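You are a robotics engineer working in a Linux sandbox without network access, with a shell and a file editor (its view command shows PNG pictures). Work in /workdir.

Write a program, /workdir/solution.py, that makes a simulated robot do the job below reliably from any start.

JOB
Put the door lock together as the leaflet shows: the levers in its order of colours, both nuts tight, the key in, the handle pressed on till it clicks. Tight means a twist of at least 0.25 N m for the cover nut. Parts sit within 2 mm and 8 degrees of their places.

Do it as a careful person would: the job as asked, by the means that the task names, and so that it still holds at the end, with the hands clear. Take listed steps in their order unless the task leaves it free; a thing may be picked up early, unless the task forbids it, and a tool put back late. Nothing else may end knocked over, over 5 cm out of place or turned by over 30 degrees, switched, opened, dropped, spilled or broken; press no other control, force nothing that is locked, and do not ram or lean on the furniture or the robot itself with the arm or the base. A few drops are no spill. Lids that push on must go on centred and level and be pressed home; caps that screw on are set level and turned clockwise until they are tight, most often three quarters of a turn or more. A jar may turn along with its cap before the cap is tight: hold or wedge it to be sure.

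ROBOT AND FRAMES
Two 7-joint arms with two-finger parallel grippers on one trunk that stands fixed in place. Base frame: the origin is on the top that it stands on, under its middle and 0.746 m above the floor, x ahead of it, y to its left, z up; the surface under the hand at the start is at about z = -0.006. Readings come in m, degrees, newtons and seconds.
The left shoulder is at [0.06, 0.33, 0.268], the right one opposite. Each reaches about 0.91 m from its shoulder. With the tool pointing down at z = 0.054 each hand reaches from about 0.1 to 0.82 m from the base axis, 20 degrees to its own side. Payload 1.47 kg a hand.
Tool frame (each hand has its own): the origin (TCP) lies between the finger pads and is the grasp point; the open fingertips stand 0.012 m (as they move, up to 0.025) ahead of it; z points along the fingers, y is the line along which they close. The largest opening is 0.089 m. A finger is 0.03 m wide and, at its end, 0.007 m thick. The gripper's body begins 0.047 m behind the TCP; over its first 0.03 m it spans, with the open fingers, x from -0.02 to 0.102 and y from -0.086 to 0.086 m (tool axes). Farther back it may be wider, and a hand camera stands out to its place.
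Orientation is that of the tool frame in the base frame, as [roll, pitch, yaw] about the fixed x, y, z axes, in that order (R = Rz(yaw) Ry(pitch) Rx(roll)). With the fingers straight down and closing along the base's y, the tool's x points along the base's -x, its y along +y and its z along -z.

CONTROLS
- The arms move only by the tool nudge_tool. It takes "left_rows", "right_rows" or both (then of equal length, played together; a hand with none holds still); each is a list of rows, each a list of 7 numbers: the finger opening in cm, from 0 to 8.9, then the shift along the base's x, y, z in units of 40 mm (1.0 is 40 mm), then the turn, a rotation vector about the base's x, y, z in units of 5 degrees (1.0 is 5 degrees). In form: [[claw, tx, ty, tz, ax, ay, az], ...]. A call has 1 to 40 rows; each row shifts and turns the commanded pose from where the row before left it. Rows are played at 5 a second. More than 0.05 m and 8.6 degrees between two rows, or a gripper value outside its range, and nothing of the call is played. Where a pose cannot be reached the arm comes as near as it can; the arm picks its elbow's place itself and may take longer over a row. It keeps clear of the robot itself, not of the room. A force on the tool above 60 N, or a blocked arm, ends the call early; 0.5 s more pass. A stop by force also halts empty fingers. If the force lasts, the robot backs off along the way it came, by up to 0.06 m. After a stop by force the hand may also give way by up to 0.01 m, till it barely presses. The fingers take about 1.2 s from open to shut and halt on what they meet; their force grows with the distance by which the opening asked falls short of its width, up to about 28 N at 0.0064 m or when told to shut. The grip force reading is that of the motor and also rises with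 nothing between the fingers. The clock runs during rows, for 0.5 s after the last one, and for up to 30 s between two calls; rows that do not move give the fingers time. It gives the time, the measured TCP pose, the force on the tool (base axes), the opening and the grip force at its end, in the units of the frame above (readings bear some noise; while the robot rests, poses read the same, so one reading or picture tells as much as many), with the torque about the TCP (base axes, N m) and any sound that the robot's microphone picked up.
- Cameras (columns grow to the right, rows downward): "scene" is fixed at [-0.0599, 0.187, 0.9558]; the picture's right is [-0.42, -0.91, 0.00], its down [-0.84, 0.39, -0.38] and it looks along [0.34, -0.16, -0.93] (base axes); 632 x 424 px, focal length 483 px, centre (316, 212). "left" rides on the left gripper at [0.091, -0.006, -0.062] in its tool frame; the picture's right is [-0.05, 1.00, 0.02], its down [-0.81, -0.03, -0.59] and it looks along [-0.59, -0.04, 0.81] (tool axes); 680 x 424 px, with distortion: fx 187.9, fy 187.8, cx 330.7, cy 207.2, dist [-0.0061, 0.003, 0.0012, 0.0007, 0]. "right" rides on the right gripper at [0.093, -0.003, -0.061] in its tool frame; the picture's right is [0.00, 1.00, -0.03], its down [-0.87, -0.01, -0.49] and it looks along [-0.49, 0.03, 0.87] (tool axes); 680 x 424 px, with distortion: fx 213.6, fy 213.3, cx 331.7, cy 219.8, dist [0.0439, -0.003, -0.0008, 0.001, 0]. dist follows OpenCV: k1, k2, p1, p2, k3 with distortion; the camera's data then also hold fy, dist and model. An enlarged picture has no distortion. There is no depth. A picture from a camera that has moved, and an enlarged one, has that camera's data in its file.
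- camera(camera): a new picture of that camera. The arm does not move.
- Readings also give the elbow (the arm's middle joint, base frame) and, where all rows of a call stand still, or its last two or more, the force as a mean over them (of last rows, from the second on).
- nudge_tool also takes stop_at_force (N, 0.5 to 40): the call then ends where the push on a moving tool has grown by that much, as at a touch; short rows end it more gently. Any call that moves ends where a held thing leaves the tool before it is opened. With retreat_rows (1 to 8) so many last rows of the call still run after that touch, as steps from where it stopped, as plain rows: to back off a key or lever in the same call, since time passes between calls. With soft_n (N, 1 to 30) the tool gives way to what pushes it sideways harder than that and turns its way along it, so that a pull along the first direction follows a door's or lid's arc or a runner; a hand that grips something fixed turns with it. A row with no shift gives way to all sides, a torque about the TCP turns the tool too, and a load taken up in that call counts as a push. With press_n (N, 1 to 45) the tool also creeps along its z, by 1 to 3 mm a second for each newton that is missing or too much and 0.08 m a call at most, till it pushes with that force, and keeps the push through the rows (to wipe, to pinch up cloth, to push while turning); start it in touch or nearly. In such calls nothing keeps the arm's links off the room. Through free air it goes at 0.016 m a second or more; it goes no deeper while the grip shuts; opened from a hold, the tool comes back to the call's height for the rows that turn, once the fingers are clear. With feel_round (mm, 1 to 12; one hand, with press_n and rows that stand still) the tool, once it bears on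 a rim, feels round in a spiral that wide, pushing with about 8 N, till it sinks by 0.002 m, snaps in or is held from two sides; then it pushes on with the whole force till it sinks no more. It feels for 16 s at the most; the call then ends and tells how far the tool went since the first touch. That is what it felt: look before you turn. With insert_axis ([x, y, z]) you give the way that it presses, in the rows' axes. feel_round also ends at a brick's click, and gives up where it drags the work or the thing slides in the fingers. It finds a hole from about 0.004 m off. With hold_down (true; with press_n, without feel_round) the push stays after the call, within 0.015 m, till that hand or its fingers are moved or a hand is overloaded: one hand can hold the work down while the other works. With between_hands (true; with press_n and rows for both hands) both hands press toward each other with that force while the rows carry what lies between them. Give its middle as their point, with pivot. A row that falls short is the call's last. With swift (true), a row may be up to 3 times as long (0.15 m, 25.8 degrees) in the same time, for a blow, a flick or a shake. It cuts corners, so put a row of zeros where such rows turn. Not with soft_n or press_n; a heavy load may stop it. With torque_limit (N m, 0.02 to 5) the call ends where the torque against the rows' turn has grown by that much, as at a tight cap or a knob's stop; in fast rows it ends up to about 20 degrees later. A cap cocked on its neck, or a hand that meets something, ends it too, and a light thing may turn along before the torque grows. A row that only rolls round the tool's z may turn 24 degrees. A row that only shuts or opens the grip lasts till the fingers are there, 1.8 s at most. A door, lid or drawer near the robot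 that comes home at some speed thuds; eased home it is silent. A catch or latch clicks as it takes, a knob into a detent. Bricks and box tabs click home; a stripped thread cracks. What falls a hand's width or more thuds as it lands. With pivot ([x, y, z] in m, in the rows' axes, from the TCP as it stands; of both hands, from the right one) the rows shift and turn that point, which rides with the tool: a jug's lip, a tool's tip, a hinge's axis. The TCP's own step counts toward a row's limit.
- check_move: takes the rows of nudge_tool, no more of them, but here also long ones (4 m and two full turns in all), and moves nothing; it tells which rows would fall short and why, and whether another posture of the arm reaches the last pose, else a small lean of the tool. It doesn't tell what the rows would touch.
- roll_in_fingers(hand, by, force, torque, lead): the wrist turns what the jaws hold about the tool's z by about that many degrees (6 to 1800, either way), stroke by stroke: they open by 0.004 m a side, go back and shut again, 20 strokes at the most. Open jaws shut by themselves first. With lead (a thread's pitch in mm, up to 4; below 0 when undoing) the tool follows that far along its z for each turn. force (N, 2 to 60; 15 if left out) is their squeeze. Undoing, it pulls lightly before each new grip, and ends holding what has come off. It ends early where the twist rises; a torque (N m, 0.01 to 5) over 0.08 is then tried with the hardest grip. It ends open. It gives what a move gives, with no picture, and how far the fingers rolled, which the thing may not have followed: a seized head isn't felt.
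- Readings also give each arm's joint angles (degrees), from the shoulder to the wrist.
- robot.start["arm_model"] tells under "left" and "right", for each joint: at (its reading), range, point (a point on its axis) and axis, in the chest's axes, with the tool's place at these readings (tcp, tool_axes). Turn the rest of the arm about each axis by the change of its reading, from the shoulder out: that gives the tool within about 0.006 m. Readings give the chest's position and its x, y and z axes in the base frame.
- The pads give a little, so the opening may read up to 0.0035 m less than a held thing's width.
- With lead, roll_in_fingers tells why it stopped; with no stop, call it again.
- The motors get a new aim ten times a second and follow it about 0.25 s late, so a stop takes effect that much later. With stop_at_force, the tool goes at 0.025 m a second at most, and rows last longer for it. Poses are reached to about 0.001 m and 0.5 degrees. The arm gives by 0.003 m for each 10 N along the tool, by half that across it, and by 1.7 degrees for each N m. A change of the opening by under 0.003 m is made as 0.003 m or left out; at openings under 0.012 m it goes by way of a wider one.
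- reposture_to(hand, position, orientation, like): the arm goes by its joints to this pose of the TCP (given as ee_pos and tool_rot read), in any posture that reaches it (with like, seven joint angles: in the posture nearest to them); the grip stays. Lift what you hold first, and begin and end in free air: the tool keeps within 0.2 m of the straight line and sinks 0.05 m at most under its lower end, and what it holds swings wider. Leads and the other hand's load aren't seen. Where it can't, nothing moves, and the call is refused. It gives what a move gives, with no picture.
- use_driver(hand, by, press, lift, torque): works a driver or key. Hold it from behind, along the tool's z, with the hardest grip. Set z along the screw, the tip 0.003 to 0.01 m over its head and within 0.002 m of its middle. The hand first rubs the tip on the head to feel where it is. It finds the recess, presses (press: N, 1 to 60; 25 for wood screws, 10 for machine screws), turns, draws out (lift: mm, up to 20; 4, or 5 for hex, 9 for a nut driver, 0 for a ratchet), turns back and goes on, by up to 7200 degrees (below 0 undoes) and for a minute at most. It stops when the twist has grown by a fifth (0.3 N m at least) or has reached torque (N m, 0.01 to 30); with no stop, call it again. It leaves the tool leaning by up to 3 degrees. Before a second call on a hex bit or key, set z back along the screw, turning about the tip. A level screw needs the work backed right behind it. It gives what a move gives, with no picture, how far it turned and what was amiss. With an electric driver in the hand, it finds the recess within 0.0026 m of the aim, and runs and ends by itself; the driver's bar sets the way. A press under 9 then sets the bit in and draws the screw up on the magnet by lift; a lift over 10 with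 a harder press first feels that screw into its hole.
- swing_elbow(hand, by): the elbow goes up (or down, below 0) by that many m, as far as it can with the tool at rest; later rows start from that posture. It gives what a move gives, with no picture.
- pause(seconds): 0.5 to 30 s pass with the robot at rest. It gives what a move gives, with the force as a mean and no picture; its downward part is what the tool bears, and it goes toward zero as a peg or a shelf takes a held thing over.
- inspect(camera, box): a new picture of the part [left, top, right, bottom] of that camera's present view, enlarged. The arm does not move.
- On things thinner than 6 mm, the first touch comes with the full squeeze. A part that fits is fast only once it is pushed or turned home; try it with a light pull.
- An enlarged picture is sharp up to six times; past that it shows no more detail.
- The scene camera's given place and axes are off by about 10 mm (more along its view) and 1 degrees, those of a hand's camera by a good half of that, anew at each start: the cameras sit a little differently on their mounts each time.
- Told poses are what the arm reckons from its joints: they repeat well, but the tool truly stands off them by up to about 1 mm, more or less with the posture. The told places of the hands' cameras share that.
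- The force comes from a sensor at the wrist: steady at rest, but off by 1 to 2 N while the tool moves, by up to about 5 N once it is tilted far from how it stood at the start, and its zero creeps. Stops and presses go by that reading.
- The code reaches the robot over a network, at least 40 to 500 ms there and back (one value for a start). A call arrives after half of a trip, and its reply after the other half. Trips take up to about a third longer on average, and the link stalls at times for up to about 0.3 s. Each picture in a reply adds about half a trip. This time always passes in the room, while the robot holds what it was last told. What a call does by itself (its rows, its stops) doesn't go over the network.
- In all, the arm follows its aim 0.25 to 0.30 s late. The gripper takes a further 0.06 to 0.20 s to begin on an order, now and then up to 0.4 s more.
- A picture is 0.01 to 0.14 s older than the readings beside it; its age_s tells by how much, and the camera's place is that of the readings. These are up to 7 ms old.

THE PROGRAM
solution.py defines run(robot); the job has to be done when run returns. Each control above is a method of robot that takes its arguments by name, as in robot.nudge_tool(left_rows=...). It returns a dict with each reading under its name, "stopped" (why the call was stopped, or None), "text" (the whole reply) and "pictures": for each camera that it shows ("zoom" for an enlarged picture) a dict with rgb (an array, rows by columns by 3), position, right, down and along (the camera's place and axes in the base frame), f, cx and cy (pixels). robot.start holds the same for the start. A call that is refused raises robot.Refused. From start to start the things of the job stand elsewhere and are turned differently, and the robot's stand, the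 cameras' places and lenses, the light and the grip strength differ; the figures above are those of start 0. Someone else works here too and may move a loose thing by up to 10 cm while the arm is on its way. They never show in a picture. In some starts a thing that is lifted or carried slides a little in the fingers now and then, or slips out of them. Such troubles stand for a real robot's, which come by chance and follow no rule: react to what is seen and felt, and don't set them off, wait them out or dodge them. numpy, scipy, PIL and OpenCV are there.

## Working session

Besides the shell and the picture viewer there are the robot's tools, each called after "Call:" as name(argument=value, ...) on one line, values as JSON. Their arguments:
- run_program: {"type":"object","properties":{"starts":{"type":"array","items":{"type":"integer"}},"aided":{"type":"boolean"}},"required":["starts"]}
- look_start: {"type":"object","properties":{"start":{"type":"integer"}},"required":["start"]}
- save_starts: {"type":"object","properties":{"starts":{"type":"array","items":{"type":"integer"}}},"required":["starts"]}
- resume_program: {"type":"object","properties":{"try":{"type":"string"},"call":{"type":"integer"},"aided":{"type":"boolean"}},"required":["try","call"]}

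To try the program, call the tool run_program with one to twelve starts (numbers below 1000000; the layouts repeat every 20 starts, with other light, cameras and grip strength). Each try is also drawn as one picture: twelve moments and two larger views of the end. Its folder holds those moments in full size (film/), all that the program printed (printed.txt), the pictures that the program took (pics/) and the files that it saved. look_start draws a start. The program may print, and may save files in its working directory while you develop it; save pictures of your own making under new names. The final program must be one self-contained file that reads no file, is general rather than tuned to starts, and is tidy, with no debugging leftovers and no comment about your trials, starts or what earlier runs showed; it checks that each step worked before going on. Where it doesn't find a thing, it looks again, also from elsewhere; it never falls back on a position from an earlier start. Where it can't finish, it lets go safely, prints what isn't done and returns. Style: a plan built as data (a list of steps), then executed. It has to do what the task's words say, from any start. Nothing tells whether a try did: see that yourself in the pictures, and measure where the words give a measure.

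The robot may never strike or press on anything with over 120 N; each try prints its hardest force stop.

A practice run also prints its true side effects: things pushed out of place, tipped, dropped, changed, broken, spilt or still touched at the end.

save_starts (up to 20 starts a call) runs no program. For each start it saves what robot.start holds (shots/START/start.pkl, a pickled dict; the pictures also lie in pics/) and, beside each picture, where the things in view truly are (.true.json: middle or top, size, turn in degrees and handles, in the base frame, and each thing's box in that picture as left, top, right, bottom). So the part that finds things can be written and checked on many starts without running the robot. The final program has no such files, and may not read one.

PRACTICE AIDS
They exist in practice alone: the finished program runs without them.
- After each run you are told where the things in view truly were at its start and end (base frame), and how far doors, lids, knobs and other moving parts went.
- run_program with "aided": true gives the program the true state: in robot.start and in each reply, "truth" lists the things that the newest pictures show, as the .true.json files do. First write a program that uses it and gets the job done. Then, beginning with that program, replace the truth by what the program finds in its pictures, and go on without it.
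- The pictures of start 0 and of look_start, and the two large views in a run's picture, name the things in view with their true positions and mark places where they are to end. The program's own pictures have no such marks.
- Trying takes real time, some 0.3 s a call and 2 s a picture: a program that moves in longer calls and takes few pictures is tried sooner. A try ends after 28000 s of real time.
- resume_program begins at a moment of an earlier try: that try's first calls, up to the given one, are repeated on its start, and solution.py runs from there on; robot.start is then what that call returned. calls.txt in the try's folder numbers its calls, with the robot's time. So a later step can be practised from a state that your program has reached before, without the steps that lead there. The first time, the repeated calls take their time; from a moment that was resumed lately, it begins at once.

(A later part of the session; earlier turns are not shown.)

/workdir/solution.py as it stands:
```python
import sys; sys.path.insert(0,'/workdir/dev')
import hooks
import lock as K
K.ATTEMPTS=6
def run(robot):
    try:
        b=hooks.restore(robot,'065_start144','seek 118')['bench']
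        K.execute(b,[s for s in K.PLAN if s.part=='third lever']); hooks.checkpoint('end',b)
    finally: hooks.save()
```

```bash
cd /workdir; grep -v "cand \|repos\|CONFIRM" runs/067_start144/log.txt | cut -c1-170 | head -110
```

```text
== set_in third lever call 298 cpu 0
   SEEK third lever 0
   #303 t506 l nudge [329.6  17.5 185.5] g88.3 F [0.2 0.2 0. ]  
   EXAMINED third lever at [275. -12.   4.] -> 0.62 [275.2 -11.1   2.6] up [-0. -0.  1.] low 6.5 v6 7s
   LOOSE third lever [  2.64 -24.65  -5.99  -0.02   0.02   1.63]
   CHOOSE left [ 42.   0.   0.   0.   0. 180.] lean -45 w 25.3 cost 14  room -3.3 at [273.  12.   1.  -0.   0. -86.] v7 12s
      fit13 v7 third lever: 0.96 seen 194 [-0.42 -0.85  0.19 -0.    0.01  0.06] 0.0s 
PRINT Setback: the third lever is hemmed in.
   LOOSE third lever [  2.24 -25.54  -5.8   -0.02   0.02   1.69]
   #320 t569 l nudge [279.  -10.2 126.9] g40.3 F [ 0.3 -0.1 -0.2]  
   #321 t570 l nudge [278.6 -10.   67.8] g40.3 F [-0.3  0.1 -0.4]  
      fit14 v8 third lever: 0.88 seen 158 [-0.94  0.9   0.22 -0.    0.09 -0.02] 0.0s 
   #323 t572 l nudge [278.8 -10.   68. ] g0.0 F [ 0.  -0.2 -0.1]  
   #324 t574 l nudge [279.8  -9.   43. ] g0.0 F [0.3 0.  0. ] {'stop_at_force': 6} 
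   #325 t578 l nudge [280.1  -9.7  28.6] g0.0 F [ 0.4 -0.2  0.6] {'stop_at_force': 3} stopped in row 18 (left hand) TOUCH
   #326 t592 l nudge [279.8  -0.8  28.4] g0.0 F [ 0.  -0.7  3. ] {'press_n': 5, 'insert_axis': [0, 0, -1]} 
   #327 t593 l nudge [279.8  -0.5  28.3] g0.0 F [ 0.6 -1.   4.8] {'press_n': 5, 'insert_axis': [0, 0, -1]} 
   #328 t595 l nudge [279.1   2.   40.9] g0.0 F [ 0.1  0.  -0.3]  
   #329 t597 l nudge [278.9   2.5 117.8] g0.0 F [0. 0. 0.]  
   #330 t599 l nudge [278.9   2.4 117.7] g88.3 F [0.1 0.  0. ]  
      fit15 v9 case: 0.59 seen 1178 [-1.05 -0.17 -0.16  0.02 -0.03  0.29] 0.1s 
   SEEK third lever 10
   EXAMINED third lever at [275.  -1.  -3.] -> 0.59 [274.9  -1.5   2.4] up [ 0.12 -0.    0.99] low 2.5 v16 8s
   CHOOSE left [23. 13.  0.  0. -0. 90.] lean 0.0 w 61.5 cost 16 SPARE room -0.8 at [273.  21.  -2.  -5.  -5. -86.] v17 20s
      fit29 v17 third lever: 0.83 seen 182 [-1.49 -0.89  0.49  0.01  0.06 -0.01] 0.1s 
   #346 t652 l nudge [287.8   2.3 124.2] g66.4 F [ 0.1  0.2 -0.2]  
   #347 t656 l nudge [285.7   5.9  38.8] g66.4 F [ 0.  -0.2 -0.1] {'stop_at_force': 6} 
      fit30 v18 third lever: 0.82 seen 151 [ 0.27  0.34 -0.21  0.07  0.13  0.06] 0.1s 
   #349 t658 l pause [285.7   5.8  39. ] g66.4 F [ 0.1 -0.3 -0.1] {'seconds': 0.6} 
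   #350 t659 l nudge [285.8   3.8  27.2] g66.4 F [ 0.1 -0.3  0.2] {'stop_at_force': 5} 
   #351 t660 l nudge [286.1   3.6  21.5] g66.4 F [ 0.  -0.1  0.5] {'stop_at_force': 5} 
   #352 t662 l nudge [286.9   1.8  25.7] g53.6 F [0.3 0.3 8.2]  
   #353 t664 l nudge [286.8   1.5  26.9] g65.9 F [0.2 0.  0. ]  
   #354 t667 l nudge [285.8   2.8 124.8] g65.9 F [ 0.3 -0.1 -0.2]  
PRINT Setback: the fingers missed the third lever.
   SEEK case 19
   #356 t671 l nudge [280.1 -14.  184.9] g88.8 F [ 0.4  0.1 -0.2]  
   #368 t692 r nudge [326.2  56.4 128.4] g88.3 F [-0.3 -0.1  0. ]  
   EXAMINED case at [309.   9.  14.] -> 0.50 [309.6   7.2  15.5] up [-0.  0.  1.] low 0.7 v25 8s
   SEEK third lever 30
   EXAMINED third lever at [274.  -1.   3.] -> 0.60 [274.5  -0.9   2.4] up [0.13 0.01 0.99] low 2.4 v36 8s
   LOOSE third lever [ -6.78 -24.32  -9.2    0.47  -7.21   1.68]
   #393 t762 l nudge [277.2  -1.1 131.9] g39.7 F [ 0.1  0.  -0.1]  
   #394 t763 l nudge [277.2  -0.5  68.5] g39.7 F [-0.3  0.2 -0.1]  
      fit50 v37 third lever: 0.90 seen 180 [-1.17  0.44  0.54  0.05  0.25 -0.17] 0.0s 
   #396 t764 l nudge [277.2  -0.4  68.6] g0.0 F [-0.1  0.1 -0.2]  
   #397 t766 l nudge [277.9   0.3  43.1] g0.0 F [ 0.2  0.3 -0.1] {'stop_at_force': 6} 
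   #398 t770 l nudge [277.9   0.3  28.4] g0.0 F [0.1 0.3 0.4] {'stop_at_force': 3} stopped in row 17 (left hand) TOUCH
   #399 t788 l nudge [277.4  -1.7  28.2] g0.0 F [0.8 1.1 5.9] {'press_n': 5, 'insert_axis': [0, 0, -1]} 
   #400 t789 l nudge [276.5  -1.3  28.2] g0.0 F [ 2.1 -0.4  4.7] {'press_n': 5, 'insert_axis': [0, 0, -1]} 
   #401 t790 l nudge [274.5   0.1  41. ] g0.0 F [ 0.   0.3 -0.3]  
   #402 t792 l nudge [274.4   0.7 117.4] g0.0 F [ 0.2  0.1 -0.5]  
   #403 t794 l nudge [274.6   0.4 117.4] g88.8 F [ 0.1  0.  -0.3]  
      fit51 v38 case: 0.58 seen 1170 [-0.82  0.13 -0.22  0.03 -0.05 -0.08] 0.1s 
   SEEK third lever 39
   EXAMINED third lever at [274.  -2.  -3.] -> 0.65 [273.7  -2.    2.5] up [0.12 0.02 0.99] low 2.5 v45 8s
   CHOOSE left [ 42.   0.   0.   0.   0. 180.] lean -20 w 25.3 cost 24  room -2.1 at [272.  21.  -2.  -5.  -7. -87.] v46 20s
      fit65 v46 third lever: 0.93 seen 194 [-0.45 -0.76 -0.13  0.01  0.04 -0.01] 0.0s 
   #419 t850 l nudge [274.8 -13.7 132.9] g30.1 F [0.  0.3 0. ]  
   #420 t854 l nudge [273.  -11.2  48.5] g30.1 F [ 0.1 -0.1  0. ] {'stop_at_force': 6} 
      fit66 v47 third lever: 0.89 seen 192 [ 0.36  0.7  -0.2   0.02  0.01  0.06] 0.0s 
   #422 t855 l pause [273.  -11.4  48.7] g30.1 F [ 0.2 -0.1  0. ] {'seconds': 0.6} 
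   #423 t858 l nudge [273.3 -13.7  36.5] g30.1 F [ 0.2  0.2 -0.2] {'stop_at_force': 5} 
   #424 t859 l nudge [273.8 -14.   33.8] g30.1 F [0.  0.2 0.7] {'stop_at_force': 5} stopped in row 2 (left hand) TOUCH
PRINT Setback: the fingers met something beside the third lever.
   #425 t861 l nudge [273.2 -13.5 123.4] g30.1 F [ 0.2  0.1 -0.4]  
   SEEK case 48
   #427 t864 l nudge [279.8 -13.3 185.6] g88.8 F [ 0.4  0.2 -0.1]  
   EXAMINED case at [309.   9.  14.] -> 0.47 [309.4   7.2  15.5] up [0. 0. 1.] low 0.7 v54 8s
   SEEK third lever 71
   EXAMINED third lever at [273.  -2.   3.] -> 0.60 [274.   -2.3   2.2] up [0.13 0.03 0.99] low 1.9 v77 8s
   LOOSE third lever [ -5.65 -24.08  -9.49   1.92  -7.34   0.22]
   #478 t994 l nudge [276.8  -1.9 132.2] g40.3 F [ 0.2 -0.2  0.1]  
   #479 t995 l nudge [276.5  -1.4  69.1] g40.3 F [-0.1  0.1 -0.1]  
      fit86 v78 third lever: 0.90 seen 170 [-1.45  0.01  0.75 -0.08  0.28 -0.36] 0.0s 
   #481 t997 l nudge [276.8  -1.9  68.9] g0.0 F [0.2 0.1 0. ]  
   #482 t999 l nudge [276.6  -1.   43.5] g0.0 F [0.1 0.  0.1] {'stop_at_force': 6} 
   #483 t1003 l nudge [277.4  -1.2  28.4] g0.0 F [0.4 0.  0.2] {'stop_at_force': 3} stopped in row 18 (left hand) TOUCH
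   #484 t1030 l nudge [277.7  -1.9  28.4] g0.0 F [0.7 0.7 5.6] {'press_n': 5, 'insert_axis': [0, 0, -1]} 
   #485 t1031 l nudge [277.1  -1.2  28.5] g0.0 F [ 0.4 -0.7  3.8] {'press_n': 5, 'insert_axis': [0, 0, -1]} 
   #486 t1032 l nudge [276.5   0.4  41.5] g0.0 F [ 0.1 -0.2  0. ]  
   #487 t1034 l nudge [276.4   0.5 117.8] g0.0 F [ 0.1 -0.5 -0.1]  
   #488 t1036 l nudge [276.5   0.4 117.6] g88.8 F [ 0.  -0.2  0. ]  
      fit87 v79 case: 0.58 seen 1177 [-1.14  0.73 -0.18  0.03 -0.06 -0.33] 0.1s 
   SEEK third lever 80
   EXAMINED third lever at [273.  -2.  -3.] -> 0.60 [273.5  -1.9   1.9] up [0.12 0.02 0.99] low 1.9 v86 8s
   CHOOSE left [42.  0.  0.  0.  0.  0.] lean 15 w 25.3 cost 12  room -2.6 at [272.  21.  -2.  -4.  -7. -86.] v87 22s
      fit101 v87 third lever: 0.91 seen 170 [-1.16  0.3   0.48 -0.08  0.15 -0.26] 0.0s 
PRINT Setback: the third lever is hemmed in.
   LOOSE third lever [ -5.91 -24.92  -8.3    1.35  -6.8    0.11]
   #506 t1108 l nudge [276.6  -1.1 131.8] g40.3 F [-0.1  0.   0.1]  
   #507 t1109 l nudge [275.8  -0.3  68.2] g40.3 F [0. 0. 0.]  
      fit102 v88 third lever: 0.91 seen 171 [-0.09  0.15  0.2  -0.05  0.01  0.08] 0.0s 
   #509 t1111 l nudge [275.8  -0.4  69.7] g0.0 F [-0.1  0.1  0.1]  
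   #510 t1113 l nudge [276.5  -0.1  43.6] g0.0 F [-0.1 -0.1  0.2] {'stop_at_force': 6} 
   #511 t1116 l nudge [276.4  -0.4  28.5] g0.0 F [ 0.1 -0.1  0.3] {'stop_at_force': 3} stopped in row 17 (left hand) TOUCH
   #512 t1148 l nudge [277.7  -0.1  28.2] g0.0 F [ 0.2 -0.5  3.7] {'press_n': 5, 'insert_axis': [0, 0, -1]} 
   #513 t1150 l nudge [277.1   1.6  28.1] g0.0 F [ 0.2 -0.9  4.1] {'press_n': 5, 'insert_axis': [0, 0, -1]} 
   #514 t1151 l nudge [276.8   2.6  40.7] g0.0 F [ 0.  -0.1 -0.1]  
   #515 t1153 l nudge [277.   3. 118.] g0.0 F [ 0.  -0.2 -0.4]  
   #516 t1155 l nudge [277.3   2.9 117.9] g88.8 F [ 0.  -0.3 -0.1]  
      fit103 v89 case: 0.61 seen 1756 [ 0.15 -0.22 -0.08  0.04 -0.07 -0.02] 0.1s 
   SEEK third lever 90
   EXAMINED third lever at [274.   1.  -3.] -> 0.52 [273.6   1.5   1.6] up [0.12 0.01 0.99] low 1.8 v96 8s
   EXAMINED third lever at [298.  -5.  20.] -> 0.69 [274.    0.9   2.3] up [0.11 0.01 0.99] low 2.5 v99 6s
   CHOOSE right [ 23.   0.   0.   0.   0. -90.] lean 15 w 61.7 cost 12 SPARE room -0.9 at [272.  24.  -2.  -4.  -6. -86.] v100 19s
      fit130 v100 third lever: 0.91 seen 117 [-0.56 -0.09  0.51 -0.03  0.03 -0.59] 0.0s 
   #540 t1225 r nudge [279.1   3.2 126.1] g66.4 F [-0.1  0.5 -0.1]  
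   #541 t1229 r nudge [278.9   4.9  41.9] g66.4 F [-0.2  0.5 -0.1] {'stop_at_force': 6} 
      fit131 v101 third lever: 0.86 seen 17 [ 0.39  0.9   0.08 -0.02  0.   -0.21] 0.0s 
```

```bash
cd /workdir && cat build.sh && ls src dev | head -150 && wc src/*.py
```

```text
#!/bin/bash
# concatenates src/*.py into dev/lock.py; with "final" also into solution.py
cd /workdir
python3 - <<'P'
import glob
open('dev/lock.py','w').write('\n\n'.join(open(f).read() for f in sorted(glob.glob('src/*.py'))))
P
[ "$1" = final ] && cp dev/lock.py solution.py
true
dev:
__pycache__
a.png
a.txt
a0.txt
b.png
b.txt
ba.py
drop.sh
e1.py
e2.py
e3.py
e4.py
e5.py
e58.py
e6.py
ed.py
falls.pkl
falls.py
falls2.pkl
full.py
held.pkl
hooks.py
hx.py
kin0.py
ld.py
leaf.pkl
lg.sh
lib0.py
lock.py
m0.png
m1.py
m1.txt
m11.npy
m12.png
m18.png
m2.py
m3.py
m4.py
m6.png
meas.py
mfit.py
mk.sh
mkheld.py
mont.py
o0.txt
o1.txt
o2.txt
ortho0.py
part.sh
pv.py
pw.py
r1.py
r2.py
r3.py
r4.py
r5.py
resume.tpl
scores.py
sp2.pkl
sph.py
springs.pkl
src_046
src_056
src_057
src_058
src_060
src_065
sum.sh
survey_data.py
sv128.pkl
t1.py
t10.py
t11.py
t12.py
t13.py
t14.py
t15.py
t16.py
t17.py
t18.py
t19.py
t2.py
t20.py
t3.py
t4.py
t47.py
t48.py
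t49.py
t5.py
t50.py
t51.py
t52.py
t53.py
t54.py
t55.py
t56.py
t57.py
t58.py
t59.py
t59a.py
t6.py
t60.py
t61.py
t62.py
t63.py
t7.py
t70.py
t71.py
t72.py
t73.py
t74.py
t8.py
t9.py
th.py
tn.py
tp.new
tp.py
tp_a0.txt
tp_a1.txt
tp_after_a.txt
tp_after_b.txt
tp_b0.txt
tp_b1.txt
tp_before_a.txt
tp_before_b.txt
tr.py
tt20.pkl
tt21.pkl
tt22.pkl
tt23.pkl
tt24.pkl
tt25.pkl
tt26.pkl
tt27.pkl
tt28.pkl
tt29.pkl
tt30.pkl
tt31.pkl
tt32.pkl
tt33.pkl
tt34.pkl
tt35.pkl
tt36.pkl
tt37.pkl
tt38.pkl
tt39.pkl
x11.npy

src:
    87    303   2204 src/10_geometry.py
    83    578   3979 src/20_kinematics.py
   181   1138   8242 src/30_shapes.py
   164   1075   8245 src/35_drawings.py
   163   1063   7685 src/40_vision.py
   106    871   7091 src/45_search.py
   129    929   6954 src/50_room.py
   229   1178  11018 src/55_arm.py
   272   1927  14650 src/60_parts.py
   375   2364  19842 src/65_bench.py
   372   2065  16458 src/70_steps.py
    95    616   4712 src/71_fingertips.py
    91    514   4195 src/72_both_hands.py
   107    555   4608 src/75_nuts.py
    84    292   2737 src/80_plan.py
  2538  15468 122620 total
```

```bash
cd /workdir && cat src/70_*.py src/71_*.py src/80_*.py
```

```text
# ---------------------------------------------------------------- choosing a grip

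WRIST_COSTS = {1: 0, -1: 16}
DETOUR_COST = 40
NO_WAY = np.inf, None, None


def cheapest(options):
    return min(options, key=lambda option: option[0], default=NO_WAY)


def hindrance(bench, part, place, grip, points):
    """The cost of a grip that has little room among the points or over the table, or is like one that was tried."""
    tool, room = place @ grip.tool, grip.room(place, points)
    if grip.sunk:
        room = min(room, leeway(grip.tool, grip.width + 8, part.shape.surface()))
    likeness = sum((tool[:3, 1] @ tried[:3, 1]) ** 2 for tried in part.tried
                   if grip.width and norm((tool - tried)[:3, 3]) < 30)
    return (3 * np.exp(-room / 2) + 30 * max(-room, 0) * max(-room, 1)
            + 30 * max(bench.room.table - 0.5 - grip.lowest(place), 0) + 60 * abs(tool[2, 1]) + 10 * likeness ** 2)


def approach(bench, arm, part, place, grip, wrist=1):
    """The cheapest way for an arm to hold a part at a place: cost, the part's pose, and the posture over it.

    The hand comes from above, and the camera should see part and case.
    """
    poses = [T for T in part.alike(place) if tilt_of(T @ grip.frame) < 70 and grip.lowest(T) > bench.room.table - 3]
    if not poses:
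        return NO_WAY
    things = bench.surroundings(part)
    points, options = things.surface(), []
    case = apply(pose(z=-30) @ bench.case.place, bench.case.shape.sample(100))
    for T in poses:
        low, sample = T @ grip.tool, apply(T, part.shape.sample(20))
        high = pose(z=bench.room.table + HOVER + 5 - sample[:, 2].min()) @ low
        cost, q = bench.room.best_posture(arm.hand, high, low, wrist)
        if cost < np.inf:
            eye = (low @ arm.mount)[:3, 3]
            cost += hindrance(bench, part, T, grip, points) + 10 * things.hides(sample, eye, 20).mean()
            options.append((cost + 250 * max(part.shape.moved(T).hides(case, eye).mean() - 0.8, 0), T, q))
    return cheapest(options)


def to_seat(bench, arm, part, grip, wrist=1):
    """The approach to a part's seat."""
    seat = pose(z=part.drop) @ bench.case.place @ part.seat
    cost, place, q = NO_WAY if grip.spare else approach(bench, arm, part, seat, grip, wrist)
    if cost < np.inf and grip.sunk and grip.room(place, bench.surroundings(part).surface()) < 1:
        return NO_WAY
    return cost, place, q


def to_vacancy(bench, arm, part, grip, wrist=1):
    """The approach to a vacant place where a part can be gripped anew, if possible away from where it was."""
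    def option(place):
        cost, T, q = approach(bench, arm, part, place, grip, wrist)
        near = norm(apply(place, part.shape.middle)[:2] - bench.expected(part)) < 20
        return cost + DETOUR_COST * (1 + 10 * near), T, q

    return cheapest(map(option, bench.vacancies(part, grip)))


def onward(bench, arm, part, grip, wrist=1):
    """What it costs to get a held part on: to its seat, into the other hand, or else to a vacant place."""
    cost = 0 if grip.spare and any(part.takeovers(grip)) else to_seat(bench, arm, part, grip, wrist)[0]
    return cost if cost < DETOUR_COST else min(cost, to_vacancy(bench, arm, part, grip, wrist)[0])


def shortlist(bench, part, options):
    """The most promising of many grips."""
    points = bench.surroundings(part).surface()
    points = points[bench.beside(part, points) < 60]
    return sorted(options, key=lambda grip: grip.cost + hindrance(bench, part, part.place, grip, points))[:16]


def choose(bench, part):
    """The arm and the grip that suit both where the part lies and where it goes; the tool leans only if it must."""
    best = NO_WAY
    improvised = shortlist(bench, part, part.improvised_grips()) if part.fallen and bench.socket(part) is None else []
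    for wrist, grip, arm in itertools.product(WRIST_COSTS, part.leaning_grips + improvised, bench.arms):
        penalty = WRIST_COSTS[wrist] + grip.cost + DETOUR_COST * grip.spare
        if penalty < best[0]:
            cost, place, q = approach(bench, arm, part, part.place, grip, wrist)
            if penalty + cost < best[0]:
                best = cheapest([best, (penalty + cost + onward(bench, arm, part, grip, q[5]), arm, grip, place, q)])
    if best[0] == np.inf:
        part.lost = True
        raise Setback(f"no hand can bring the {part.name} to its seat")
    return best[1:]


# ---------------------------------------------------------------- measuring from close by

def measure(arm, name, shape, guess, slack, spread, **options):
    view = arm.look(apply(guess, shape.sample(200)), 1.25)
    found = match(shape, guess, [view], slack, spread, **options)
    if found.score < FOUND:
        raise Setback(f"the {name} is not where it should be")
    return found.pose


def screens(bench, arm, part, place):
    """What may hide a part at a place from an arm's camera, in the part's frame."""
    shape = bench.surroundings(part)
    if arm.part:
        shape += arm.part.shape.moved(arm.tool @ arm.held)
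    return shape.weighted(0).moved(inv(place))


def measure_loose(bench, arm, part, spread=6):
    """Looks where a thing lies; if it is not there, it counts as lost."""
    guess = part.place if part.grips else pose(*part.place[:2, 3], bench.room.table, yaw_of(part.place))
    shape = Shape(bench.look_of(part).edges, part.shape.solids) + screens(bench, arm, part, guess)
    slack = 2.5, 2.5, 0.05 if part.coiled else 0.7, part.wobble, part.wobble, 2.5
    turn = np.degrees(spread / norm(shape.sample(50) - shape.middle).max()) if part.period else 0
    part.lost = True
    bench.note(part, measure(arm, part.name, shape, guess, slack, (spread, spread, 0, 0, 0, min(turn, 12)),
                             sure=0.72 if part.grips else 0.5))


def measure_socketed(bench, arm, part, socket):
    """Looks how a part stands in a socket, where it can only lean and turn."""
    part.place[:3, 3], part.lost = socket[:3, 3], True
    shape = part.shape + screens(bench, arm, part, part.place)
    bench.note(part, measure(arm, part.name, shape, part.place, (0.6, 0.6, 0.4, 3, 3, 4), (0, 0, 0, 5, 5, 8),
                             frame=pose(*socket[:3, 3])))


def measure_waiting(bench, arm, part, spread):
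    """Looks where a part is to be taken from."""
    if bench.berthed(part, part.place):
        measure_loose(bench, arm, bench.stand)
    if bench.socket(part) is None:
        measure_loose(bench, arm, part, spread)
    else:
        measure_socketed(bench, arm, part, bench.socket(part))


def fit_held(bench, arm, views, search):
    """Adds a view, in the tool's frame, and gives the held part's pose there that fits them all, if any.

    Only a shaft's tip tells how it has swung. A spring's coils may show anywhere along it, and tell nothing that way.
    """
    part, frame = arm.part, arm.held @ arm.hold.frame
    view = arm.look(apply(arm.tool @ arm.held, part.shape.sample(200)), 1.3)
    hiding = view.screens + bench.surroundings(part).weighted(0)
    views.append(replace(view, camera=arm.mount, screens=hiding.moved(inv(view.tool))))
    shape, slack = part.shape.stressed(2, 5 if part.socketed else 1), (1.5, 3 if part.coiled else 0.3, 0.5, 0.5, 1.5, 1)
    found = match(shape, arm.held, views, slack, search * np.array([4, 0, 0, 0, 8, 6]), frame, 3)
    offset = inv(frame) @ found.pose @ arm.hold.frame
    offset[1, 3] *= not part.coiled
    return None if found.seen and found.score < FOUND else frame @ offset @ inv(arm.hold.frame)


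def measure_held(bench, arm, free=True):
    """Looks how the part sits in the fingers. In free air, what seems a slide has to show on another background too."""
    part, views, aim = arm.part, [], arm.aim
    if not arm.holding:
        raise Setback(f"the {part.name} is not in the fingers")
    held = fit_held(bench, arm, views, free or not part.socketed)
    if free and (held is None or norm(apply(held - arm.held, part.shape.sample(50))).max() > 1.2):
        arm.move(pose(z=15) @ aim)
        held = fit_held(bench, arm, views, True)
        arm.move(aim)
    if held is None:
        put_back(arm)
        raise Setback(f"the {part.name} sits askew in the fingers")
    arm.held = held


def measure_fitted(bench, arm, part, guess, slack=(1.5, 1.5, 0.3), spread=(0,) * 6):
    """Looks how a part sits in the case; its pose is in the case's frame."""
    guess = bench.case.place @ guess
    shape = part.shape + screens(bench, arm, part, guess)
    return inv(bench.case.place) @ measure(arm, part.name, shape, guess, (*slack, part.wobble, part.wobble, 3), spread)


def measure_mate(bench, arm, part):
    """How far the part that another goes onto is off its own seat; while it is hidden, the last look at it holds."""
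    if not part.mate:
        return pose()
    mate = bench.parts[part.mate]
    with contextlib.suppress(Setback):
        mate.fitted = measure_fitted(bench, arm, mate, mate.fitted)
    return mate.fitted @ inv(mate.nearest(mate.seat, mate.fitted))


# ---------------------------------------------------------------- handling the parts

def lift(arm, tare):
    """Lifts the held part clear, also of an arm's base, unless something that it is caught in comes up with it."""
    part, start = arm.part, arm.aim
    way = min(from_base(apply(start @ arm.held, part.shape.sample(200))), key=norm)
    aside = unit(way) * max(BASE_ROOM - norm(way), 0)
    arm.move(pose(*aside, 6) @ start, pose(*aside, 45) @ start, step=8)
    if arm.weigh() - tare > part.weight + 0.8:
        arm.creep(start, 5, 3)
        release(arm)
        raise Setback(f"the {part.name} is caught")
    arm.rise()


def release(arm):
    """Opens the fingers and draws them back; the part counts as lost until it has been seen again."""
    part = arm.part
    part.place, part.lost, arm.part = arm.tool @ arm.held, True, None
    arm.grip(min(max(arm.hold.width, arm.gap) + 5, WIDE_OPEN))
    arm.rise()


def put_back(arm):
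    """Sets the held part down in the place that is kept for it."""
    posture, tool = arm.source
    arm.rise()
    arm.travel(posture)
    if not arm.creep(pose(z=12) @ tool, 5, 5):
        arm.creep(pose(z=-1) @ tool, 3)
    release(arm)


def close_on(arm, part, grip, held):
    """Shuts the fingers; tells whether they hold the part."""
    arm.grip(grip.width - 3 if part.coiled else 0)
    arm.part, arm.hold, arm.held, arm.offers = part, grip, held, 0
    return arm.holding and arm.gap < grip.width + 3


def grasp(bench, part):
    """Takes hold of a part, and straightens it if it is in a socket; gives the arm and what it weighed before."""
    arm, grip, part.place, q = choose(bench, part)
    arm.travel(q)
    arm.calibrate()
    measure_waiting(bench, arm, part, 6)
    things = bench.surroundings(part)
    room = grip.room(part.place, things.surface())
    part.hemmed_in = part.hemmed_in + 1 if part.fallen and room < 1 else 0
    if room < -1.2 and part.hemmed_in % 3:
        raise Setback(f"the {part.name} is hemmed in")
    points = (things + part.shape.moved(part.place)).surface()
    arm.grip(max(grip.width + np.arange(3, 6 if part.hemmed_in else 12, 2),
                 key=lambda gap: gap / 5 + min(leeway(part.place @ grip.tool, gap, points), 3)))
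    (below, above), part.tried = part.span(grip), (*part.tried, part.place @ grip.tool)
    if arm.creep(part.place @ grip.raised(above + 15), 6, 5):
        raise Setback(f"the hand met something over the {part.name}")
    measure_waiting(bench, arm, part, 3)
    tool, tare, part.disturbed, bench.case.lost = part.place @ grip.tool, arm.weigh(), True, part.hemmed_in
    if not arm.creep(part.place @ grip.raised(above + 3), 5, 4):
        if below < 1.4 and tilt_of(part.place @ grip.frame) < 3 and bench.beside(bench.case, tool[:3, 3]) > 0:
            arm.move(tool, pose(z=-3) @ tool, step=0.6, stop_at_force=3)
        else:
            arm.creep(tool, 5, 3)
    tool, shortfall = skirting(tool), (arm.tool - tool)[2, 3]
    if shortfall > 2.5:
        part.lost = len(part.tried) > 1
        raise Setback(f"the fingers met something beside the {part.name}")
    if not close_on(arm, part, grip, inv(pose(z=shortfall) @ tool) @ part.place):
        release(arm)
        raise Setback(f"the fingers missed the {part.name}")
    if bench.socket(part) is not None:
        arm.move(pose(z=1.5) @ bench.socket(part) @ inv(arm.held), turn=3)
    arm.source = q, arm.aim
    return arm, tare


def pick(bench, part):
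    if part.hemmed_in:
        drag(bench, part)
    arm, tare = grasp(bench, part)
    lift(arm, tare)
    part.hemmed_in = 0
    measure_held(bench, arm)
    return arm


def entrance(bench, arm, part, seat):
    """The pose in which a part starts on its way in, by the case and by the part that it goes onto."""
    measure_loose(bench, arm, bench.case)
    T = measure_mate(bench, arm, part) @ pose(z=part.entry - seat[2, 3]) @ seat
    return bench.case.place @ pose(*T[:2, 3], part.entry, yaw_of(T))


def offer(bench, arm, part):
    """Brings the held part just over its entry; gives its seat in the case's frame."""
    cost, place, q = to_seat(bench, arm, part, arm.hold, arm.joints[5])
    detour, vacancy, posture = to_vacancy(bench, arm, part, arm.hold, arm.joints[5]) if cost > DETOUR_COST else NO_WAY
    if detour < cost:
        arm.source = posture, vacancy @ inv(arm.held)
    arm.offers += 1
    if detour < cost or cost == np.inf or arm.offers > 3:
        put_back(arm)
        raise Setback(f"the {part.name} has to be gripped anew")
    seat = inv(pose(z=part.drop) @ bench.case.place) @ place
    arm.travel(q)
    for height in (15, 3):
        measure_held(bench, arm)
        arm.move(pose(z=height) @ entrance(bench, arm, part, seat) @ inv(arm.held))
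    return seat


def lead_in(bench, arm, part, seat):
    """Lowers the held part into its seat, feeling round for it if it bears on a rim."""
    def height():
        return (inv(bench.case.place @ seat) @ arm.tool @ arm.held)[2, 3] - part.drop

    arm.clicked = arm.other.clicked = False
    tare = arm.weigh()
    if arm.lower(height() + 2) and height() > 3.5:
        measure_held(bench, arm, free=False)
        if tilt_of(arm.tool @ arm.held) < 2.5:
            arm.press(5, feel_round=3)
            measure_held(bench, arm, free=False)
        if height() > 3:
            arm.lift_off()
            lift(arm, tare - part.weight)
            raise Setback(f"the {part.name} does not go in")
    if not arm.holding:
        raise Setback(f"the {part.name} is not in the fingers")


def square_up(bench, arm, seat):
    """Turns the held part, and what it is keyed to, to the heading of its seat."""
    place = arm.aim @ arm.held
    turn = yaw_of(inv(place) @ bench.case.place @ seat)
    if abs(turn) > 1.5:
        arm.move(pose(z=0.5) @ place @ pose(yaw=turn) @ inv(arm.held), turn=2)


def let_go(bench, arm, part, seat):
    """Opens the fingers, and looks whether the part stays in its seat."""
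    release(arm)
    try:
        part.fitted = seat
        measure_loose(bench, arm, bench.case)
        if part.socketed:
            measure_socketed(bench, arm, part, bench.case.place @ seat)
        else:
            bench.note(part, bench.case.place @ measure_fitted(bench, arm, part, seat, spread=(3, 3, 0, 0, 0, 8)))
    finally:
        part.fitted, bench.case.lost = None, False
    if not bench.accept(part):
        raise Setback(f"the {part.name} does not sit right")
    if not part.period:
        measure_mate(bench, arm, part)


def set_in(bench, part):
    """Brings a part to its seat, from wherever it is by now."""
    arm = next((arm for arm in bench.arms if arm.part is part), None)
    for thing in (bench.case, bench.stand, part):
        if thing.lost:
            bench.seek(thing)
    if arm or not bench.accept(part):
        arm = arm or pick(bench, part)
        if arm.hold.spare:
            arm = hand_over(bench, arm)
        seat = offer(bench, arm, part)
        lead_in(bench, arm, part, seat)
        if part.mate and part.period:
            square_up(bench, arm, seat)
        let_go(bench, arm, part, seat)


def straighten(bench, part):
    """Stands a part upright if it leans in its socket."""
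    for _ in range(2):
        set_in(bench, part)
        if tilt_of(part.fitted) > 2:
            seat, part.fitted = part.nearest(part.seat, part.fitted), None
            arm, _ = grasp(bench, part)
            arm.lower(4, 2, 0.6)
            let_go(bench, arm, part, seat)
# ---------------------------------------------------------------- working with shut fingertips

# With its middle this far along the case, a lever that lies beside its seat has both ends clear of the posts.
LEVER_HAVEN = 5.5


def touch(bench, part, pushes):
    """Brings shut fingertips down on a part; the nearer arm is the stiffer. Gives the arm and the pose aimed at."""
    anchor, place = (part, part.place) if part.fitted is None else (bench.case, bench.case.place @ part.seat)
    options = []
    for arm, push in itertools.product(bench.arms, pushes):
        cost, T, q = approach(bench, arm, part, place, push)
        options.append((cost + push.cost + (norm(place[:3, 3] - SHOULDER[arm.hand]) / 250) ** 2, q, arm, T, push))
    cost, q, arm, T, push = cheapest(options)
    if cost == np.inf:
        raise Setback(f"no hand gets to the {part.name}")
    tool = inv(anchor.place) @ T @ push.tool
    arm.travel(q)
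    arm.calibrate()
    arm.grip(40)
    arm.move(pose(z=40) @ anchor.place @ tool)
    measure_loose(bench, arm, anchor)
    arm.grip(0)
    if arm.creep(pose(z=14) @ anchor.place @ tool, 6, 5) or not arm.lower(24 if anchor is part else 18, 3):
        part.fitted, part.lost = None, True
        raise Setback(f"the {part.name} is not under the fingers")
    return arm, anchor.place @ tool


def slides(bench, part, tool):
    """The level moves that a part and the shut fingers on it can make without running into things."""
    def overlap(move):
        return things.holds(apply(move @ pose(z=1.5) @ part.place, core)).mean()

    def free(move):
        return overlap(move) < most and leeway(move @ tool, 0, points) > least

    things, core = bench.surroundings(part), part.shape.surface()
    core -= (core - part.shape.middle) * 2.5 / part.shape.extent
    frame, points = pose(*apply(part.place, part.shape.middle), yaw_of(bench.case.place)), things.surface()
    most, least = overlap(pose()) + 0.02, min(leeway(tool, 0, points) - 0.5, -1)
    for way, turn in itertools.product(disc(1, n=12), (0, -1.5, 1.5)):
        moves = (frame @ pose(*way * length, 0, turn * length) @ inv(frame) for length in range(2, 41, 2))
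        yield from itertools.takewhile(free, moves)


def drag(bench, part):
    """Draws a part that is hemmed in to where there is room to grip it; failing that, a lever to its haven."""
    def promise(move):
        room = max((leeway(move @ there, gap, points) for there, gap in options), default=0)
        if part.colour and room < 2:
            T = inv(bench.case.place) @ move @ part.place
            return -abs(apply(T, part.shape.middle)[0] - LEVER_HAVEN * bench.size) - 20 * abs(T[1, 0])
        return min(room, 4) - norm((move @ tool - tool)[:3, 3]) / 40

    arm, tool = touch(bench, part, shortlist(bench, part, part.improvised_pushes()))
    improvised = sorted(part.improvised_grips(), key=lambda grip: grip.cost)
    options = [(part.place @ grip.tool, grip.width + 5) for grip in improvised[:300:2]]
    points = bench.surroundings(part).surface()[::2]
    points = points[bench.beside(part, points) < 90]
    move = max([pose(), *slides(bench, part, tool)], key=promise)
    goal, part.lost, bench.case.lost = move @ arm.tool, True, True
    arm.press(5, 4, move @ arm.aim, step=2, turn=3)
    arm.press(5, 1, pose(*np.clip(goal - arm.tool, -4, 4)[:2, 3]) @ arm.aim, step=1)
    arm.rise()
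    arm.grip(WIDE_OPEN)
    measure_loose(bench, arm, bench.case)
    bench.seek(part)


def tuck_in(bench, spring):
    """Pushes the spring down into its pocket, where the fingers that brought it have no room."""
    set_in(bench, spring)
    arm, home = touch(bench, spring, grips((0, 0, SPRING_RADIUS * bench.size), 0, 90))
    for force in (6, 12):
        if arm.tool[2, 3] > home[2, 3] + 0.8:
            arm.press(force, 8)
    seated = arm.tool[2, 3] < home[2, 3] + 2
    arm.rise()
    spring.fitted, spring.lost = spring.seat if seated else None, not seated
    if not seated:
        raise Setback("the spring does not go down")


def press_home(bench, handle):
    """Presses the handle down till it clicks: from the top of its bend toward its socket, and rocking lest it jam."""
    for force in (27, 38, 48):
        set_in(bench, handle)
        if not any(arm.clicked for arm in bench.arms):
            arm, _ = touch(bench, handle, grips((1.5, 0, HANDLE_TOP * bench.size), 0, 0, 180))
            ways = (bench.case.place[:3, :3] @ apply(pose(0.27, 0, -1, 40 * k), (k / 200, 0, 0)) for k in range(32))
            arm.push_till_click(way * min(3 * k, force) for k, way in enumerate(ways, 2))
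            arm.rise()
    if not any(arm.clicked for arm in bench.arms):
        raise Setback("the handle does not click")
# ---------------------------------------------------------------- the plan

@dataclass
class Step:
    text: str
    action: callable
    part: str = None


def stand_clear(bench):
    for arm in sorted(bench.arms, key=lambda arm: -norm(arm.joints - HOME[arm.hand])):
        arm.park()


PLAN = [
    Step("find the case", find_case),
    Step("read the leaflet", read_leaflet),
    Step("find the parts", find_parts),
    Step("put the latch bolt in", set_in, "latch bolt"),
    Step("put the follower in", set_in, "follower"),
    Step("put the spring in", set_in, "spring"),
    Step("tuck the spring down", tuck_in, "spring"),
    Step("put the dead bolt in", set_in, "dead bolt"),
    *(Step(f"put the {lever} in", set_in, lever) for lever in LEVERS),
    Step("put the spacer on", set_in, "spacer"),
    Step("put the cover on", set_in, "cover"),
    Step("put the first nut on", set_in, "first nut"),
    Step("tighten the first nut", tighten, "first nut"),
    Step("put the second nut on", set_in, "second nut"),
    Step("tighten the second nut", tighten, "second nut"),
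    Step("put the key in", set_in, "key"),
    Step("stand the key upright", straighten, "key"),
    Step("put the spindle in", set_in, "spindle"),
    Step("put the rose on", set_in, "rose"),
    Step("put the handle on", set_in, "handle"),
    Step("press the handle home", press_home, "handle"),
    Step("bring the hands clear", stand_clear),
]
ATTEMPTS = 16


def back_off(bench):
    """Lifts the hands after a setback; a part that has left the fingers counts as lost below them."""
    for arm in bench.arms:
        with contextlib.suppress(Setback):
            if arm.part and not arm.holding:
                release(arm)
            arm.rise()


def persist(bench, step):
    """Does a step, trying afresh after each setback."""
    for _ in range(ATTEMPTS):
        try:
            return step.action(bench, bench.parts[step.part]) if step.part else step.action(bench)
        except Setback as setback:
            print(f"Setback: {setback}.")
            back_off(bench)
    raise Defeat(f"{ATTEMPTS} attempts to {step.text} failed")


def give_up(bench):
    for arm in bench.arms:
        with contextlib.suppress(Setback):
            if arm.part:
                put_back(arm)
    back_off(bench)
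    with contextlib.suppress(Setback):
        stand_clear(bench)


def execute(bench, plan):
    for k, step in enumerate(plan):
        try:
            persist(bench, step)
        except Defeat as defeat:
            give_up(bench)
            print(f"Stopped: {defeat}. Not done: {', '.join(step.text for step in plan[k:])}.")
            return
    print("The lock is together.")


def run(robot):
    execute(Bench(robot), PLAN)
```

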